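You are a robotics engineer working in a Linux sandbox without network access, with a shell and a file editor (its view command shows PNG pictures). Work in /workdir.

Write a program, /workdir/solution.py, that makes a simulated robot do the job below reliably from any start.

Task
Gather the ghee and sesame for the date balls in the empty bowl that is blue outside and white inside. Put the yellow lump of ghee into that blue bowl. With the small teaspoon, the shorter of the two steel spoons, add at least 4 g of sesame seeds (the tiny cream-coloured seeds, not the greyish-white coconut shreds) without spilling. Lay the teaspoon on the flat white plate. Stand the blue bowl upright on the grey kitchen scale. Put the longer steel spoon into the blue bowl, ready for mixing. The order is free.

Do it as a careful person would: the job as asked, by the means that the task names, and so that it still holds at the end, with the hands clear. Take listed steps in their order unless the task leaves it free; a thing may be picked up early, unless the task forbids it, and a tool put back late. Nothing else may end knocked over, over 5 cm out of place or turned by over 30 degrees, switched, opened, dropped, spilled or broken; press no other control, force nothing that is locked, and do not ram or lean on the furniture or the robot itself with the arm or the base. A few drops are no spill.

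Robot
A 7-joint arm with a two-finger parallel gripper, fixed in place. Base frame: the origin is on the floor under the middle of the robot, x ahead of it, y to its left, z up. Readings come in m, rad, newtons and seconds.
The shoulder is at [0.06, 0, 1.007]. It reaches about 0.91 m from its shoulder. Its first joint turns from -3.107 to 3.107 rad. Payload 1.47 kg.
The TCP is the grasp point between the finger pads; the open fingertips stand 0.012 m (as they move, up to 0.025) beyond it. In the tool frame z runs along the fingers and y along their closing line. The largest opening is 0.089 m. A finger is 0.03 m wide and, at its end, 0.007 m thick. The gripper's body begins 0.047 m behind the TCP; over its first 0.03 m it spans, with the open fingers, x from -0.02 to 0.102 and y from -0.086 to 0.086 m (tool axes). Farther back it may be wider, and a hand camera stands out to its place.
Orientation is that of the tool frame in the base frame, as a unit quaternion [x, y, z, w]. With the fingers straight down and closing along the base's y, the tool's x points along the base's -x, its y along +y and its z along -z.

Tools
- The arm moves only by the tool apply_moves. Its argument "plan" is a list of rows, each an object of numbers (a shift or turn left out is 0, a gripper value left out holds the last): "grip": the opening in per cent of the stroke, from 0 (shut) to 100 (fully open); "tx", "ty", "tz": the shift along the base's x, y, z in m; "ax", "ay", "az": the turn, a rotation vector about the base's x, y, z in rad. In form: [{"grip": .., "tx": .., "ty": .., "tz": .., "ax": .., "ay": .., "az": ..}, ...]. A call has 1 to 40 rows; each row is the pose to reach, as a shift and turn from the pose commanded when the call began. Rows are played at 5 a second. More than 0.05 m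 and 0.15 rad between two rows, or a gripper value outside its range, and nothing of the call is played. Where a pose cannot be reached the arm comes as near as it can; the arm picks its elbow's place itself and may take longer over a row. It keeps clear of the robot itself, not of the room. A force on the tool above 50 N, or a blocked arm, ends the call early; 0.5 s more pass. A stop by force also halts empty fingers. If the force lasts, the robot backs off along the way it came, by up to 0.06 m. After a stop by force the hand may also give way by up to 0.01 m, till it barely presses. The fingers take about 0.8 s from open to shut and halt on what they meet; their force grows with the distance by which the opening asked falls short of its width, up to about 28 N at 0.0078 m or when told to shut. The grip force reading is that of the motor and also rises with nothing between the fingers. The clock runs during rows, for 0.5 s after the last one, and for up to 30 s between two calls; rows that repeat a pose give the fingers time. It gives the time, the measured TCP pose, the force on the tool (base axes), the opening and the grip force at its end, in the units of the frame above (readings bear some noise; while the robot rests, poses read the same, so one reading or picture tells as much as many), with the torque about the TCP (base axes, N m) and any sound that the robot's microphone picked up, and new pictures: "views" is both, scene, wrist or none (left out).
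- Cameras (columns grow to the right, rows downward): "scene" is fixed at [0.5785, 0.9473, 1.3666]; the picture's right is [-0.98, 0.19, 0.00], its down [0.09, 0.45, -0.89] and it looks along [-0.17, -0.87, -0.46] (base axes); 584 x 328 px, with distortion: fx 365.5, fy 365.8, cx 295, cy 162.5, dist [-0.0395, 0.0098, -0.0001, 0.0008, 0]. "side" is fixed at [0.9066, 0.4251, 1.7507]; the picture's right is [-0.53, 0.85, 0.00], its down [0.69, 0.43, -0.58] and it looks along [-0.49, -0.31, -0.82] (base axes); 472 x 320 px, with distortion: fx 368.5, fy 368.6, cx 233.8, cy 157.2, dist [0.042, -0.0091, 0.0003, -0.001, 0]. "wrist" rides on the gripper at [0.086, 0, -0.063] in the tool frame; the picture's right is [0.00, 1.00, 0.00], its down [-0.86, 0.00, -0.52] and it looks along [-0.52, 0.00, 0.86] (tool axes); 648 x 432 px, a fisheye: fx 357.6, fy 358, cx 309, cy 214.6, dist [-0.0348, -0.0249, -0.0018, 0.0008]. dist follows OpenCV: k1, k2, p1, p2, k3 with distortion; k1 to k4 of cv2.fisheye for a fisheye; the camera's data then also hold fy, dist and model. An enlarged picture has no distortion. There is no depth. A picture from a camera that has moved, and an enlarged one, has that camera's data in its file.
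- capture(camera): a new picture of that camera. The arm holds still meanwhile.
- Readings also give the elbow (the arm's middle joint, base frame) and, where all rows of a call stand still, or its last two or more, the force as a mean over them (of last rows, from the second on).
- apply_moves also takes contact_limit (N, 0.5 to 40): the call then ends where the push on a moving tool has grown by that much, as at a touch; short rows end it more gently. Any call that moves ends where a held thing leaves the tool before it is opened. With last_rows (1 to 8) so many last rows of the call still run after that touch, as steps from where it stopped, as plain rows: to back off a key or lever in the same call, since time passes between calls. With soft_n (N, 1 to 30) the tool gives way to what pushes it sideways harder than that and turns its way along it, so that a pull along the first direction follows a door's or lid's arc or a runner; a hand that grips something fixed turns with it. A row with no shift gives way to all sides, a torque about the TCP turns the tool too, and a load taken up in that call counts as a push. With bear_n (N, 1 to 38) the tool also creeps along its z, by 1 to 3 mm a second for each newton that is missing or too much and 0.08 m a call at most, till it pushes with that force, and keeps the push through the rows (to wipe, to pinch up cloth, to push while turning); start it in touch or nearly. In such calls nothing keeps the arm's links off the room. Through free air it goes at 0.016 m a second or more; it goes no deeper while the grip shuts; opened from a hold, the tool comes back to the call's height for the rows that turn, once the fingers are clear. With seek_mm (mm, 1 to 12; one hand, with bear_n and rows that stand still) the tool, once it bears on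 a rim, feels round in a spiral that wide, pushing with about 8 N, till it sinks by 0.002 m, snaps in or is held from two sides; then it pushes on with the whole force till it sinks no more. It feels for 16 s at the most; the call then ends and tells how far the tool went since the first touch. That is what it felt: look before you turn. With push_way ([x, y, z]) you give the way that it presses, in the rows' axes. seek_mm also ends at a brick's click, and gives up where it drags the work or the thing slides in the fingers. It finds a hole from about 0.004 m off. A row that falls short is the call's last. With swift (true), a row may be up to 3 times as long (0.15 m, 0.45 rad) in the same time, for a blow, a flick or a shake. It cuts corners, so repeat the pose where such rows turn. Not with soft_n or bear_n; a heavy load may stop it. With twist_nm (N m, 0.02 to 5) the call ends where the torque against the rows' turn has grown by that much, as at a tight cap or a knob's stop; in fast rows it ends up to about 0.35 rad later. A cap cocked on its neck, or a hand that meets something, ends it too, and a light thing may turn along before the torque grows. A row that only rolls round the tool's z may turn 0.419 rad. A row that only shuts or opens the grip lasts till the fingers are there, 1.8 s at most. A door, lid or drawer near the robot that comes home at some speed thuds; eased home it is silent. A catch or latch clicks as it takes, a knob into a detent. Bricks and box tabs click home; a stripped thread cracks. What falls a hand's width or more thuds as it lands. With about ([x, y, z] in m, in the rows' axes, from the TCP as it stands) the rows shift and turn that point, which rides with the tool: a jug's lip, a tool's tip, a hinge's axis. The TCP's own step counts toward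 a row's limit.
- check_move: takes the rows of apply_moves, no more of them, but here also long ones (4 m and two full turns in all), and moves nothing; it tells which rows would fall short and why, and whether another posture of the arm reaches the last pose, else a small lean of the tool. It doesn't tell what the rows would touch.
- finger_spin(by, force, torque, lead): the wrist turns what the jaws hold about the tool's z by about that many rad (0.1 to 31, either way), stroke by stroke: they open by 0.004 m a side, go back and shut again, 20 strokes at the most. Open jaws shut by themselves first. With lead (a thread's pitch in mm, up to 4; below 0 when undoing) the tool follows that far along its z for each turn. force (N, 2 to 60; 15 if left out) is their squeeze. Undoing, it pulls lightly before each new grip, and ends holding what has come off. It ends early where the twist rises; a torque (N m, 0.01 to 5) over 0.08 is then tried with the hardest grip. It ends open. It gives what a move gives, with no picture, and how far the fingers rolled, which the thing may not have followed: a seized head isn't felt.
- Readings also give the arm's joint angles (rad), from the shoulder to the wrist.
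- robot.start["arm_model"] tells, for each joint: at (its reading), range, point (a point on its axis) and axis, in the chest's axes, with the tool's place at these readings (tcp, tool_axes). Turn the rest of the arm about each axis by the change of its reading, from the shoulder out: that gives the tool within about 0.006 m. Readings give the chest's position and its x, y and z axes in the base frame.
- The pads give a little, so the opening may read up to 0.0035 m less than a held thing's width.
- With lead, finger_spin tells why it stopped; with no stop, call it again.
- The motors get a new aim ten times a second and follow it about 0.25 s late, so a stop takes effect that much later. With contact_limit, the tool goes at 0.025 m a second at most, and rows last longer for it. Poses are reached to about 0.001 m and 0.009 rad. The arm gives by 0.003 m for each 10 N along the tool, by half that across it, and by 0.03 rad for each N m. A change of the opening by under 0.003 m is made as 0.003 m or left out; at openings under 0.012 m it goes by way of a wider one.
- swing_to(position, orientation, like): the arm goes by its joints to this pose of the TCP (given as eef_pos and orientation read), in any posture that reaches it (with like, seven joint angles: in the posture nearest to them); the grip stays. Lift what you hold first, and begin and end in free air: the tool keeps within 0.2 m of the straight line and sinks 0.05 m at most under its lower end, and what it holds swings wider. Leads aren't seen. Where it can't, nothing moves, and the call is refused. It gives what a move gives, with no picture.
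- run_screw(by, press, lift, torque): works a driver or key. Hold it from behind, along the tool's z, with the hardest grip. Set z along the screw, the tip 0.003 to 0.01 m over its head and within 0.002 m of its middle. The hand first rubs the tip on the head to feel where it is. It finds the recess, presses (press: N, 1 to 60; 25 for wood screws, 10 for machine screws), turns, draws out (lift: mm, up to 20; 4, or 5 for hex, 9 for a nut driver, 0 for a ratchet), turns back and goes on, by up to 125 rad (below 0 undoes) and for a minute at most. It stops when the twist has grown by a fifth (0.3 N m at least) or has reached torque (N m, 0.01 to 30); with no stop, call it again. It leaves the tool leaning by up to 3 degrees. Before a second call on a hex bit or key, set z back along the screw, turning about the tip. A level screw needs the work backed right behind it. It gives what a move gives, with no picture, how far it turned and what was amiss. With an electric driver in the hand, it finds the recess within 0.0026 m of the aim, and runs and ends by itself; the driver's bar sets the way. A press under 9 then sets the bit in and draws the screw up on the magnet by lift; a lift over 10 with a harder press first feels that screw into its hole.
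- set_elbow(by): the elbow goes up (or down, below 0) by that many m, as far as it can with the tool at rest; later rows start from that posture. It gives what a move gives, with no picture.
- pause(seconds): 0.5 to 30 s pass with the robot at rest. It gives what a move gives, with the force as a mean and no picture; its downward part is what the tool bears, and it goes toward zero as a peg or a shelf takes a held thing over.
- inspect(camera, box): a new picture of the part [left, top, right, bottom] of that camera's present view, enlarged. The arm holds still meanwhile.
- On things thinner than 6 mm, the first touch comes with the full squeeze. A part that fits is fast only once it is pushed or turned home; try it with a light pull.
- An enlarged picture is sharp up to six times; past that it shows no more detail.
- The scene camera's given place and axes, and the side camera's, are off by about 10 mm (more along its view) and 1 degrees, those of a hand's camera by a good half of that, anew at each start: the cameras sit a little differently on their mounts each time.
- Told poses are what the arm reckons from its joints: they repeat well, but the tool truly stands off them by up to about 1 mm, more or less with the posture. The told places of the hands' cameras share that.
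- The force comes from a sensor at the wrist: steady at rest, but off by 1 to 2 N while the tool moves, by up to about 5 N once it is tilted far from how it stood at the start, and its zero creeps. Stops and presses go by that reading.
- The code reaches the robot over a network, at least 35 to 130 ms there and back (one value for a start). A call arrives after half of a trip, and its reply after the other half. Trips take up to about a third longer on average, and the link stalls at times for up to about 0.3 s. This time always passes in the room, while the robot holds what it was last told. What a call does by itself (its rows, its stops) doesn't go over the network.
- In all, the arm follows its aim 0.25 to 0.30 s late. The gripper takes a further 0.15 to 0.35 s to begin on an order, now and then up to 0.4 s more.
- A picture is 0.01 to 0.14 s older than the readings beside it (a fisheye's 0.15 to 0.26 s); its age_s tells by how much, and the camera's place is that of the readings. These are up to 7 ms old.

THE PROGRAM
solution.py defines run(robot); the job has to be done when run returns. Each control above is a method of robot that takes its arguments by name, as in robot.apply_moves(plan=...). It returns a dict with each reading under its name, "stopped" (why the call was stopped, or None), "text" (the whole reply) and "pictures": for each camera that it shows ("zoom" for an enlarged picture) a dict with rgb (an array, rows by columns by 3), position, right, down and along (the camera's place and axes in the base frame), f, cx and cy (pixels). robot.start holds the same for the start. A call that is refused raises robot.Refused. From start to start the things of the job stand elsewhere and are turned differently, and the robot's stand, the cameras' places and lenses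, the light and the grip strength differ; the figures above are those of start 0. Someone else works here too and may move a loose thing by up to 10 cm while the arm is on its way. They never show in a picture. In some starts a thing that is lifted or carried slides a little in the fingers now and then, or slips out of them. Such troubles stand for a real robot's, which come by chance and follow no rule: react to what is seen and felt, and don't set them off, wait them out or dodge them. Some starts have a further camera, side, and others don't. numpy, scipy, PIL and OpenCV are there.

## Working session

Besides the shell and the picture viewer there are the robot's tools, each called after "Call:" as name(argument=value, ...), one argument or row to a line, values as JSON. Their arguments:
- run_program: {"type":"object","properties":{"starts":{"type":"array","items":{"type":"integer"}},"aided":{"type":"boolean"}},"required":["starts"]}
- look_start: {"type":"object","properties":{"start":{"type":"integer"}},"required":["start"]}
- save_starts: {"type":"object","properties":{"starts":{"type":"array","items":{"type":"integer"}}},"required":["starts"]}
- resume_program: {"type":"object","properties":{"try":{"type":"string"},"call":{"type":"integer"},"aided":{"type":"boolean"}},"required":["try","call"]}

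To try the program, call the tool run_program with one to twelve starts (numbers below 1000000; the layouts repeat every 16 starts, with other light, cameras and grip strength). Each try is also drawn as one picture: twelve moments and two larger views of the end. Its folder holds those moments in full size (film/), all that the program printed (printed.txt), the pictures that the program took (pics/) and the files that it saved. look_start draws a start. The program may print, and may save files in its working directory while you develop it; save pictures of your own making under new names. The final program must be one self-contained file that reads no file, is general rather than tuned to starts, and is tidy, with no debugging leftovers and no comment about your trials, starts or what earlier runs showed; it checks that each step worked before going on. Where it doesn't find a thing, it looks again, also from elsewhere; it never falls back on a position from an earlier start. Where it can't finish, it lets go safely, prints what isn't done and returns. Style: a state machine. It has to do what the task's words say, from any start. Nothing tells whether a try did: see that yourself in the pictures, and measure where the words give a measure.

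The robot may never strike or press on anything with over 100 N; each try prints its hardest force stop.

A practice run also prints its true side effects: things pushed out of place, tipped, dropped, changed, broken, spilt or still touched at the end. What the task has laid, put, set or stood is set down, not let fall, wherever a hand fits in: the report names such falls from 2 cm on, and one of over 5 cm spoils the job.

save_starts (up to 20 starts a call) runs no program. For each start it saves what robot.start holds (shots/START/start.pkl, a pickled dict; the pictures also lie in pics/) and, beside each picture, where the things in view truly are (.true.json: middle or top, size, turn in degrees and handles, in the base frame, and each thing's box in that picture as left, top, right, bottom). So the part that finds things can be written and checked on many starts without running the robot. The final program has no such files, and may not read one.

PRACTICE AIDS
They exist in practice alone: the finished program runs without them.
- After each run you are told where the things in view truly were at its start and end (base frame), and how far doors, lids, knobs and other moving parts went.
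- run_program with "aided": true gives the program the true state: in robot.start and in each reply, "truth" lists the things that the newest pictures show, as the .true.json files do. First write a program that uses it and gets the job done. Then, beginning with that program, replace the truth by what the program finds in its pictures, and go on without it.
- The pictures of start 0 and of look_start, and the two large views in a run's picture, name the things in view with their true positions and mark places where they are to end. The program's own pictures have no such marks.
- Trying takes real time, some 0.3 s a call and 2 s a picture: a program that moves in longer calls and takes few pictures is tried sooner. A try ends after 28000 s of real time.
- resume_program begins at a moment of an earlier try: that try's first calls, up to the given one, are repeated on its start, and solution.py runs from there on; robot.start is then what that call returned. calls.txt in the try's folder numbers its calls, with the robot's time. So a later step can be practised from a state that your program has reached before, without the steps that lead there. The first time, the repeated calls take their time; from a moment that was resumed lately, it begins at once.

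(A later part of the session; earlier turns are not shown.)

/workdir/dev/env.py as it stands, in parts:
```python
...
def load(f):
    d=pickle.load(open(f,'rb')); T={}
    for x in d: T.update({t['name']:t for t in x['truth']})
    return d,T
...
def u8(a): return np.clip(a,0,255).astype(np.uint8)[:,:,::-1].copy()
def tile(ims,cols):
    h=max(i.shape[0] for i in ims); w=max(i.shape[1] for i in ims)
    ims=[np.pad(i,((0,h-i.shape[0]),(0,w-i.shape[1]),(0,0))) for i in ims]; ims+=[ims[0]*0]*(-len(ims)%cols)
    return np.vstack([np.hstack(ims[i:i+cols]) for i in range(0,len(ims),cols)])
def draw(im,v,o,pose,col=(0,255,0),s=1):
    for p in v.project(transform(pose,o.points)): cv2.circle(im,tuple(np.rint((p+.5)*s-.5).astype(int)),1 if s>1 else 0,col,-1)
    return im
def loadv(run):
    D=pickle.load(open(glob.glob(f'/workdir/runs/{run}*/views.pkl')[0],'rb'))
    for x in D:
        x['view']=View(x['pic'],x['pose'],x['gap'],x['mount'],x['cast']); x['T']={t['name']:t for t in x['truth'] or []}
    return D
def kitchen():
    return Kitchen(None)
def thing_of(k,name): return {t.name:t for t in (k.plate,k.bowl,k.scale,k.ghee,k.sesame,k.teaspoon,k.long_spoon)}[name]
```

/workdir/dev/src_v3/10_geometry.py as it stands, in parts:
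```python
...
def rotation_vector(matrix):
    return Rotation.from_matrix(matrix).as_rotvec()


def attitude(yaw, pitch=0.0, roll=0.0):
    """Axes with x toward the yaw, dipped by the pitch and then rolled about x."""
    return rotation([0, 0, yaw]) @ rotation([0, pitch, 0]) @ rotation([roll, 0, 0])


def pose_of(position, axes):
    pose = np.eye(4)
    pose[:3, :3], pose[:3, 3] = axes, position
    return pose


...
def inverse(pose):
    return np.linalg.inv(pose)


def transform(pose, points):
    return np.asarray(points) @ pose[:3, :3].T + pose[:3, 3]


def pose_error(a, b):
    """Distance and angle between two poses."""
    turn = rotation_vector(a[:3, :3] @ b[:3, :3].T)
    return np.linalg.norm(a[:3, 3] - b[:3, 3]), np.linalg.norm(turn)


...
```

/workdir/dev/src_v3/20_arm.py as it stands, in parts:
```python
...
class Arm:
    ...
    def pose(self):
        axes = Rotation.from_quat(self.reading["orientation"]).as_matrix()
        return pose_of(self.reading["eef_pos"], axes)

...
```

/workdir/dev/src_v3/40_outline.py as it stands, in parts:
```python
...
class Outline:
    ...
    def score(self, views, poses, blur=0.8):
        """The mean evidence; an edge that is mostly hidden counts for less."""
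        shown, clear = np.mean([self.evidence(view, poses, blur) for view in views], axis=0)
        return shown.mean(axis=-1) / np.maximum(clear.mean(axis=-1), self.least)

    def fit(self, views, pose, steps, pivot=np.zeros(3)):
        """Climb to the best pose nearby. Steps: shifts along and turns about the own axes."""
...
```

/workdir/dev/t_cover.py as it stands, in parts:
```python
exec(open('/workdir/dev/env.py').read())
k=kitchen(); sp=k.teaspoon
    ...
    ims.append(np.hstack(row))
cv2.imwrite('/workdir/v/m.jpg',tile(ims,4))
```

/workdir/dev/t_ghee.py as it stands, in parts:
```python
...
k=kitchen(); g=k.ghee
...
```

```bash
cd /workdir; cat > dev/t_exp.py <<'EOF'
exec(open('/workdir/dev/env.py').read())
D=pickle.load(open(glob.glob(f'/workdir/runs/{sys.argv[1]}*/views.pkl')[0],'rb'))
Z=[x for x in D if x['kind']=='inspect']; ims=[]
for x in Z:
    im=cv2.resize(u8(x['pic']['rgb']),(200,200),interpolation=cv2.INTER_AREA); cv2.putText(im,x['tag'],(3,12),0,.42,(0,0,255),1); ims.append(im)
cv2.imwrite('/workdir/v/m.jpg',tile(ims,6))
C=[x['pic']['rgb'].astype(np.float32) for x in D if x['tag']=='counter' and x['kind']=='capture' and pose_error(x['pose'],[y for y in D if y['tag']=='counter'][0]['pose'])[0]<0.01]
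print(len(C))
ims=[u8(C[0])[40:330,130:500],u8(C[-1])[40:330,130:500]]
cv2.imwrite('/workdir/v/m2.jpg',cv2.resize(tile(ims,2),None,fx=1.6,fy=1.6))
EOF
python dev/t_exp.py 018_start105
```

```text
5
```

View /workdir/v/m.jpg

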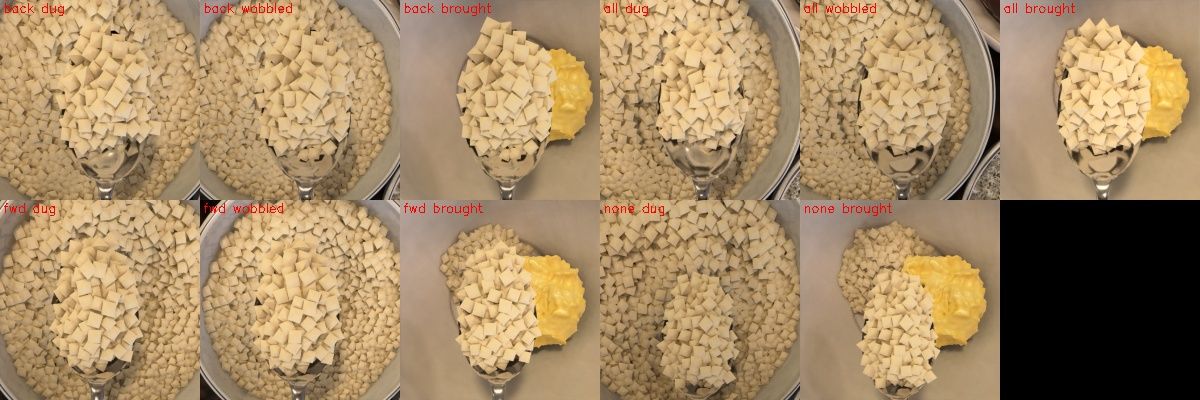

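View /workdir/v/m2.jpg

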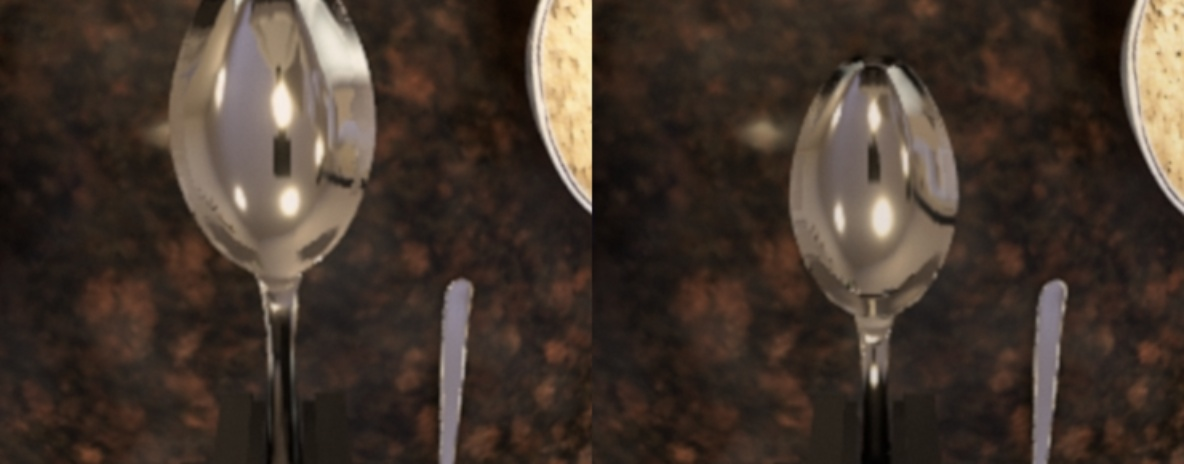

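```bash
cd /workdir; grep -n "track" runs/018_start105/log.txt | cut -c1-200; python - <<'EOF'
exec(open('/workdir/dev/env.py').read())
D=pickle.load(open(glob.glob(f'/workdir/runs/018*105*/views.pkl')[0],'rb'))
for i,x in enumerate(D):
    if x['kind']!='capture': continue
    t=[t for t in x['truth'] if t['name']=='teaspoon'][0]
    print(i,x['tag'],transform(inverse(x['pose']),t['centre']),t.get('tilt'),x['gap'])
print([t for t in D[-1]['truth'] if 'sesame' in t['name'] or 'seed' in t['name']])
C=[x['pic']['rgb'].astype(np.float32) for x in D if x['tag']=='counter' and x['kind']=='capture' and pose_error(x['pose'],[y for y in D if y['tag']=='counter'][0]['pose'])[0]<0.01]
cv2.imwrite('/workdir/v/m2.jpg',tile([u8(C[0]),u8(C[-1])],2))
EOF
```

```text
3:   track True 0.53 moved [0.0, -0.001, -0.0] [0.0, 0.021, -0.005] angles [0.003, 0.12, -0.126] err [0.001, -0.001, -0.001] yaw 104/104.0 tilt 3/1
26:   track True 0.42 moved [0.0, -0.001, 0.0] [-0.0, -0.02, -0.001] angles [0.005, 0.1, -0.125] err [0.002, -0.0, -0.001] yaw 104/104.0 tilt 5/9
49:   track True 0.38 moved [-0.003, 0.001, 0.0] [-0.0, 0.037, -0.041] angles [0.046, 0.137, -0.126] err [0.0, -0.001, -0.0] yaw 102/103.0 tilt 2/8
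69:   track False 0.15 moved [-0.0, 0.0, -0.0] [-0.0, -0.0, 0.0] angles [0.046, 0.137, -0.126] err [-0.001, 0.003, 0.001] yaw 104/104.0 tilt 3/13
0  [ 0.0131 -0.0009  0.0243] 1 0.0077
1 counter [ 0.013  -0.0005  0.0246] 2 0.0077
2 back dug [ 0.0126 -0.0007  0.0244] 7 0.0077
4 back wobbled [ 0.0126 -0.0004  0.0242] 8 0.0077
6 back brought [ 0.0133 -0.0005  0.0246] 8 0.0077
8 counter [ 0.013  -0.0003  0.0238] 9 0.0077
9 counter [ 0.0127 -0.0009  0.0239] 9 0.0077
10 all dug [ 0.0121 -0.0011  0.0246] 5 0.0077
12 all wobbled [ 0.0127 -0.0001  0.0244] 5 0.0077
14 all brought [ 0.0129 -0.0006  0.0241] 5 0.0077
16 counter [0.0097 0.0001 0.0256] 7 0.0073
17 counter [0.0093 0.     0.0252] 8 0.0073
18 fwd dug [0.0097 0.     0.0254] 7 0.0073
20 fwd wobbled [ 0.0095 -0.0004  0.0254] 7 0.0073
22 fwd brought [ 0.0079 -0.0006  0.0258] 10 0.0073
24 counter [ 0.0045 -0.0001  0.0262] 12 0.0073
25 counter [0.0049 0.0001 0.026 ] 13 0.0073
26 none dug [ 0.     -0.0003  0.0256] 15 0.0066
28 none brought [0.0005 0.0002 0.0253] 14 0.0066
30 counter [ 0.0001 -0.0008  0.0256] 15 0.0066
[{'name': 'sesame bowl', 'centre': [0.688, 0.213, 0.925], 'size': [0.115, 0.114, 0.049], 'yaw': -45.0, 'tilt': 0, 'foot_top_z': [0.9, 0.949]}]
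```

View /workdir/v/m2.jpg

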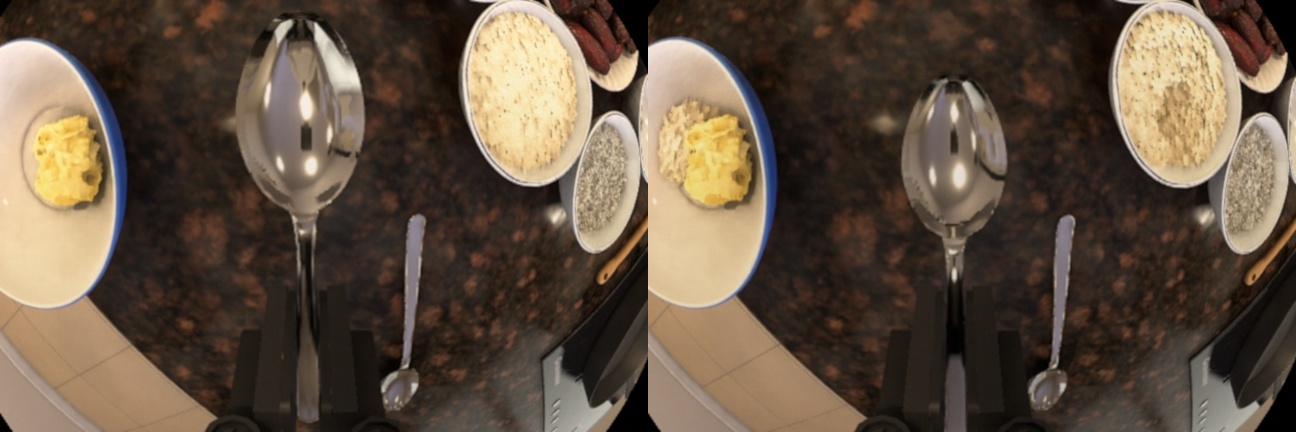

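```bash
cd /workdir; python - <<'EOF'
exec(open('/workdir/dev/env.py').read())
D=loadv('018_start105'); k=kitchen(); sp=k.teaspoon; o=sp.held_outline; ims=[]
for i in (0,9,17,25):
    x=D[i]; v=x['view']; P=x['pose']@x['seat']; pinch=transform(inverse(x['seat']),[0,0,0.017])
    best=(-1,)
    for along,side,down,pitch,yaw in itertools.product(np.arange(-.009,.0091,.001),(0,),(-.002,0,.002),np.arange(-.2,.21,.025),(-.03,0,.03)):
        A=attitude(yaw,pitch); Q=P@pose_of(pinch+A@([along,side,-down]-pinch),A); s=o.score([v],Q,2.0)
        if s>best[0]: best=(s,along,down,pitch,yaw,Q)
    f=o.fit([v],best[-1],(.001,.0005,.001,.05,.02,.02),pinch)
    print(i,np.round(best[:5],3),round(f.score,2),transform(inverse(P)@f.pose,pinch)-pinch,rotation_vector((inverse(P)@f.pose)[:3,:3]))
    im=u8(v.rgb); draw(im,v,o,P,(0,0,255)); draw(im,v,o,f.pose,(0,255,0)); ims.append(im[0:330,200:420])
cv2.imwrite('v/m.jpg',cv2.resize(tile(ims,4),None,fx=1.4,fy=1.4))
EOF
```

```text
0 [ 0.428  0.003 -0.002  0.125 -0.03 ] 0.58 [ 0.0006 -0.0011  0.0022] [0.0033 0.0537 0.0032]
9 [ 0.366 -0.     0.    -0.05   0.   ] 0.51 [0.0003 0.0009 0.0015] [-0.1706  0.0454 -0.0121]
17 [ 0.421 -0.     0.002  0.2   -0.03 ] 0.44 [0.0003 0.0001 0.001 ] [ 0.0192  0.2459 -0.0354]
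25 [ 0.342 -0.003  0.     0.2    0.   ] 0.44 [-0.0031 -0.0005  0.0013] [-0.0184  0.2212  0.007 ]
```

View /workdir/v/m.jpg

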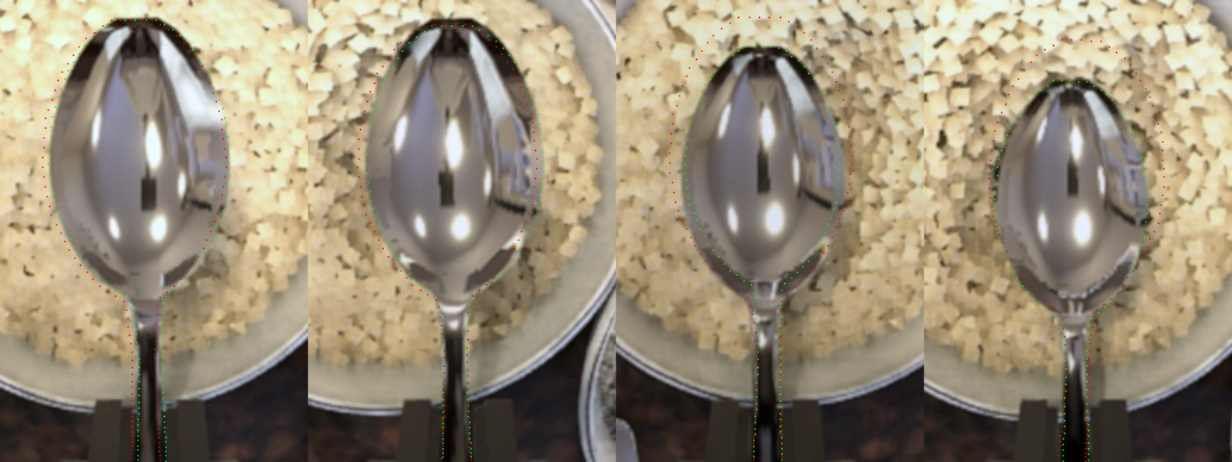

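```bash
cd /workdir; cat > dev/t_track.py <<'EOF'
exec(open('/workdir/dev/env.py').read())
k=kitchen()
def slides_of(P,pinch,A,Dn,Pt):
    S=[]
    for along,down,pitch in itertools.product(A,Dn,Pt):
        axes=attitude(0,pitch); S.append(pose_of(pinch+axes@([along,0,-down]-pinch),axes))
    return P@np.array(S)
def old(sp,v,P,pinch):
    o=sp.held_outline; S=slides_of(P,pinch,np.arange(-0.021,0.022,0.003),(0,.004,.008),np.arange(-.7,.71,.05))
    stay=o.fit([v],P,(0.0005,0.0003,0,0,0.01,0.01),pinch); slid=o.fit([v],S[o.score([v],S,2.0).argmax()],(0.002,0,0.001,0,0.04,0.03),pinch)
    return slid if slid.score>stay.score+.1 else stay
def new(sp,v,P,pinch):
    o=sp.held_outline; S=slides_of(P,pinch,np.arange(-0.018,0.019,0.003),(0,.003),np.arange(-.4,.81,.04))
    sc=o.score([v],S,2.0); fits=[o.fit([v],P,(0.0005,0.0003,0,0.04,0.01,0.01),pinch)]
    fits+=[o.fit([v],s,(0.002,0,0.001,0.08,0.04,0.03),pinch) for s in S[np.argsort(-sc)[:4]]]
    return max(fits,key=lambda f:f.score-0.25*pose_error(f.pose,P)[1]-5*pose_error(f.pose,P)[0])
for run in sys.argv[1:]:
    D=loadv(run); prev=None
    for i,x in enumerate(D):
        if x['kind']!='capture' or not x['load'] or 'spoon' not in x['load'] or 'dug' in x['tag'] or 'wobbled' in x['tag'] or 'brought' in x['tag']: continue
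        sp=thing_of(k,x['load']); t=x['T'].get({'teaspoon':'teaspoon','long spoon':'spoon'}[x['load']])
        if not t: continue
        P=x['pose']@x['seat']; pinch=transform(inverse(x['seat']),[0,0,0.017]); out=[]
        for f in (old,new):
            t0=time.time(); s=f(sp,x['view'],P,pinch); e=transform(s.pose,[0,0,.05*sp.length])-t['centre']
            out.append(f"{s.score:.2f} e{np.linalg.norm(e)*1000:4.1f} tilt {math.degrees(math.acos(min(1,s.pose[2,2]))):3.0f} d{np.round(rotation_vector((inverse(P)@s.pose)[:3,:3])[:2],2)} {time.time()-t0:.1f}s")
        print(run[-3:],i,x['tag'][:6],'true',t.get('tilt'),'|',' | '.join(out))
EOF
python dev/t_track.py 018_start105 016_start114 2>&1 | cut -c1-150
```

```text
105 0  true 1 | 0.53 e 2.2 tilt   3 d[0.   0.02] 0.2s | 0.55 e 2.3 tilt   4 d[0.03 0.02] 0.6s
105 1 counte true 2 | 0.60 e 2.4 tilt   4 d[ 0. -0.] 0.2s | 0.62 e 2.2 tilt   7 d[-0.   -0.05] 0.6s
105 8 counte true 9 | 0.56 e 2.6 tilt   4 d[ 0. -0.] 0.2s | 0.62 e 7.2 tilt  13 d[-0.11 -0.12] 0.7s
105 9 counte true 9 | 0.42 e 2.1 tilt   5 d[-0.   -0.02] 0.1s | 0.49 e 3.4 tilt   8 d[-0.11 -0.02] 0.6s
105 16 counte true 7 | 0.59 e 1.9 tilt   4 d[-0.    0.16] 0.2s | 0.61 e 2.3 tilt   3 d[-0.02  0.14] 0.8s
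105 17 counte true 8 | 0.38 e 0.8 tilt   2 d[-0.    0.04] 0.2s | 0.44 e 3.5 tilt   8 d[0.04 0.2 ] 0.8s
105 24 counte true 12 | 0.59 e 7.4 tilt   0 d[-0.    0.05] 0.2s | 0.63 e 2.9 tilt   5 d[-0.02  0.15] 0.6s
105 25 counte true 13 | 0.27 e 4.5 tilt   4 d[ 0.   -0.02] 0.2s | 0.44 e 1.6 tilt  11 d[-0.11  0.22] 0.7s
105 30 counte true 15 | 0.61 e 4.4 tilt   8 d[-0.    0.19] 0.2s | 0.65 e 3.1 tilt  11 d[-0.07  0.23] 0.7s
114 25 take_t true 10 | 0.44 e 5.1 tilt  15 d[-0.    0.09] 0.2s | 0.48 e 6.8 tilt   6 d[-0.16  0.06] 0.7s
114 26 lay_te true 8 | 0.73 e 7.3 tilt   1 d[ 0.   -0.02] 0.2s | 0.59 e 4.9 tilt  10 d[ 0.14 -0.09] 1.0s
114 29 take_t true 2 | 0.49 e 2.7 tilt   1 d[0.   0.01] 0.2s | 0.62 e 6.0 tilt  11 d[ 0.13 -0.15] 0.8s
114 32 take_t true 12 | 0.60 e 4.5 tilt  15 d[ 0.   -0.07] 0.2s | 0.65 e 4.5 tilt  12 d[-0.06 -0.07] 0.7s
114 33 scoop true 4 | 0.53 e 4.8 tilt   3 d[-0.    0.01] 0.2s | 0.60 e 4.8 tilt   9 d[-0.15  0.01] 0.6s
114 34 scoop true 7 | 0.31 e 4.1 tilt   4 d[ 0.   -0.01] 0.2s | 0.32 e 3.1 tilt  16 d[ 0.2  -0.12] 0.7s
114 35 pour true 7 | 0.33 e 3.7 tilt   3 d[0.   0.01] 0.1s | 0.35 e 3.5 tilt   5 d[0.06 0.  ] 0.6s
114 36 pour true 7 | 0.55 e 4.0 tilt   0 d[0.   0.06] 0.2s | 0.55 e 4.0 tilt   5 d[-0.08  0.07] 0.6s
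114 37 scoop true 7 | 0.39 e 5.1 tilt   3 d[0.   0.02] 0.1s | 0.46 e 4.4 tilt   9 d[-0.15  0.08] 0.7s
114 38 scoop true 6 | 0.34 e 4.4 tilt   6 d[-0.   -0.03] 0.2s | 0.28 e 7.0 tilt   4 d[0.01 0.01] 0.7s
114 39 scoop true 6 | 0.48 e16.0 tilt  41 d[-0.01 -0.65] 0.1s | 0.35 e 6.7 tilt  11 d[-0.01 -0.12] 0.7s
114 40 scoop true 36 | 0.61 e19.2 tilt  16 d[-0.  -0.2] 0.1s | 0.68 e10.5 tilt  23 d[ 0.12 -0.3 ] 0.6s
114 42 take_t true 19 | 0.32 e 8.2 tilt   2 d[ 0.   -0.04] 0.2s | 0.48 e 6.8 tilt   8 d[ 0.09 -0.12] 0.7s
114 44 take_t true 18 | 0.24 e 9.6 tilt  14 d[0.   0.02] 0.2s | 0.45 e 7.1 tilt  17 d[ 0.04 -0.02] 0.8s
114 46 take_t true 19 | 0.31 e 8.2 tilt   2 d[ 0.   -0.03] 0.1s | 0.54 e 4.7 tilt  16 d[ 0.27 -0.07] 0.8s
114 48 take_t true 16 | 0.48 e 6.3 tilt  14 d[ 0.   -0.01] 0.2s | 0.50 e 6.2 tilt  20 d[ 0.1  -0.02] 0.7s
114 49 lay_te true 5 | 0.50 e 5.5 tilt   3 d[-0.   -0.04] 0.2s | 0.51 e 5.7 tilt   5 d[ 0.07 -0.05] 0.7s
114 56 take_l true 3 | 0.75 e 0.8 tilt   0 d[ 0. -0.] 0.1s | 0.75 e 0.8 tilt   1 d[-0.01  0.  ] 0.6s
114 57 put_lo true 50 | 0.41 e 8.9 tilt  28 d[0.   0.01] 0.2s | 0.68 e 9.8 tilt  49 d[-0.09  0.37] 0.7s
114 62 take_l true 0 | 0.77 e 0.7 tilt   0 d[ 0. -0.] 0.1s | 0.78 e 0.7 tilt   5 d[-0.08 -0.01] 0.6s
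114 63 put_lo true 28 | 0.79 e 1.0 tilt  30 d[-0.    0.04] 0.2s | 0.79 e 1.3 tilt  29 d[-0.04  0.02] 0.6s
```

```bash
cd /workdir; cat > dev/t_track2.py <<'EOF'
src=open('/workdir/dev/t_track.py').read(); exec(src[:src.index('def new')])
def mk(zstep,npick,wa,wd):
    def new(sp,v,P,pinch):
        o=sp.held_outline; S=slides_of(P,pinch,np.arange(-0.018,0.019,0.002),(0,.003),np.arange(-.4,.81,.04))
        sc=o.score([v],S,2.0); fits=[o.fit([v],P,(0.0005,0.0003,0,0,0.01,0.01),pinch)]
        fits+=[o.fit([v],s,(0.002,0.0005,zstep,0,0.04,0.03),pinch) for s in S[np.argsort(-sc)[:npick]]]
        return max(fits,key=lambda f:f.score-wa*pose_error(f.pose,P)[1]-wd*np.linalg.norm(transform(inverse(P)@f.pose,pinch)-pinch))
    return new
F=[old,mk(0,4,.25,8),mk(.0007,4,.25,8),mk(.0007,4,.4,15)]
R=[]
for run in sys.argv[1:]:
    D=loadv(run)
    for i,x in enumerate(D):
        if x['kind']!='capture' or not x['load'] or 'spoon' not in x['load'] or any(w in x['tag'] for w in('dug','wobbled','brought')): continue
        if x['tag']=='scoop' and D[i-1]['tag']=='scoop' or x['tag']=='pour' and D[i+1]['tag']=='pour': continue
        sp=thing_of(k,x['load']); t=x['T'].get({'teaspoon':'teaspoon','long spoon':'spoon'}[x['load']])
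        if not t: continue
        P=x['pose']@x['seat']; pinch=transform(inverse(x['seat']),[0,0,0.017]); out=[]
        for f in F:
            s=f(sp,x['view'],P,pinch); e=transform(s.pose,[0,0,.05*sp.length])-t['centre']
            out.append((np.linalg.norm(e)*1000,abs(math.degrees(math.acos(min(1,s.pose[2,2])))-t['tilt']),s.score))
        R.append(out)
        if max(o[1] for o in out)>9: print(run[-3:],i,x['tag'][:6],t['tilt'],np.round(out,1).tolist())
R=np.array(R); print(len(R)); print(R.mean(0)); print(np.percentile(R,90,axis=0))
EOF
python dev/t_track2.py 018_start105 016_start114 016_start106 016_start109 016_start110 016_start113 016_start105 2>&1 | cut -c1-150
```

```text
105 24 counte 12 [[7.4, 11.5, 0.6], [3.1, 6.4, 0.6], [2.5, 5.9, 0.6], [2.5, 5.9, 0.6]]
114 42 take_t 19 [[8.2, 16.7, 0.3], [4.9, 16.5, 0.4], [5.4, 12.8, 0.4], [8.2, 16.7, 0.3]]
114 46 take_t 19 [[8.2, 17.5, 0.3], [5.0, 8.0, 0.4], [5.2, 8.8, 0.4], [5.2, 8.8, 0.4]]
114 57 put_lo 50 [[8.9, 21.7, 0.4], [12.7, 3.3, 0.7], [8.1, 1.5, 0.8], [8.1, 1.5, 0.8]]
109 12 lay_te 1 [[1.1, 0.8, 0.7], [6.1, 11.0, 0.8], [2.2, 4.7, 0.7], [2.2, 4.7, 0.7]]
105 14 lay_te 13 [[39.7, 11.4, 0.6], [40.3, 12.0, 0.6], [40.6, 11.6, 0.6], [40.6, 11.6, 0.6]]
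105 30 scoop 9 [[16.9, 35.8, 0.4], [6.2, 0.5, 0.4], [7.8, 1.2, 0.4], [7.8, 1.2, 0.4]]
105 32 lay_te 41 [[3.2, 11.3, 0.4], [5.4, 11.4, 0.4], [7.0, 10.2, 0.5], [13.2, 40.1, 0.2]]
105 44 take_t 18 [[5.1, 15.9, 0.3], [5.1, 15.9, 0.3], [2.5, 6.4, 0.4], [5.1, 15.9, 0.3]]
105 55 lay_te 95 [[8.8, 60.9, 0.3], [6.8, 64.2, 0.3], [6.2, 63.0, 0.3], [10.1, 93.9, 0.0]]
105 56 lay_te 94 [[8.5, 58.9, 0.3], [7.8, 64.5, 0.3], [7.5, 62.6, 0.3], [13.8, 90.7, 0.0]]
105 57 lay_te 94 [[12.5, 70.7, 0.2], [9.6, 63.8, 0.3], [8.5, 62.2, 0.3], [12.6, 93.9, 0.0]]
105 58 lay_te 90 [[18.6, 88.1, 0.1], [18.6, 88.1, 0.1], [19.3, 73.7, 0.2], [18.6, 88.1, 0.1]]
105 87 take_t 0 [[3.7, 14.6, 0.2], [8.6, 19.8, 0.4], [9.3, 19.3, 0.4], [3.7, 14.6, 0.2]]
95
[[3.4956 6.5944 0.5454]
 [3.4599 5.9463 0.5662]
 [3.4569 5.6372 0.5721]
 [3.5767 7.1044 0.5539]]
[[ 7.8341 13.4041  0.7313]
 [ 6.2508  9.8947  0.7449]
 [ 6.7931  8.2714  0.736 ]
 [ 7.2909  8.6717  0.736 ]]
```

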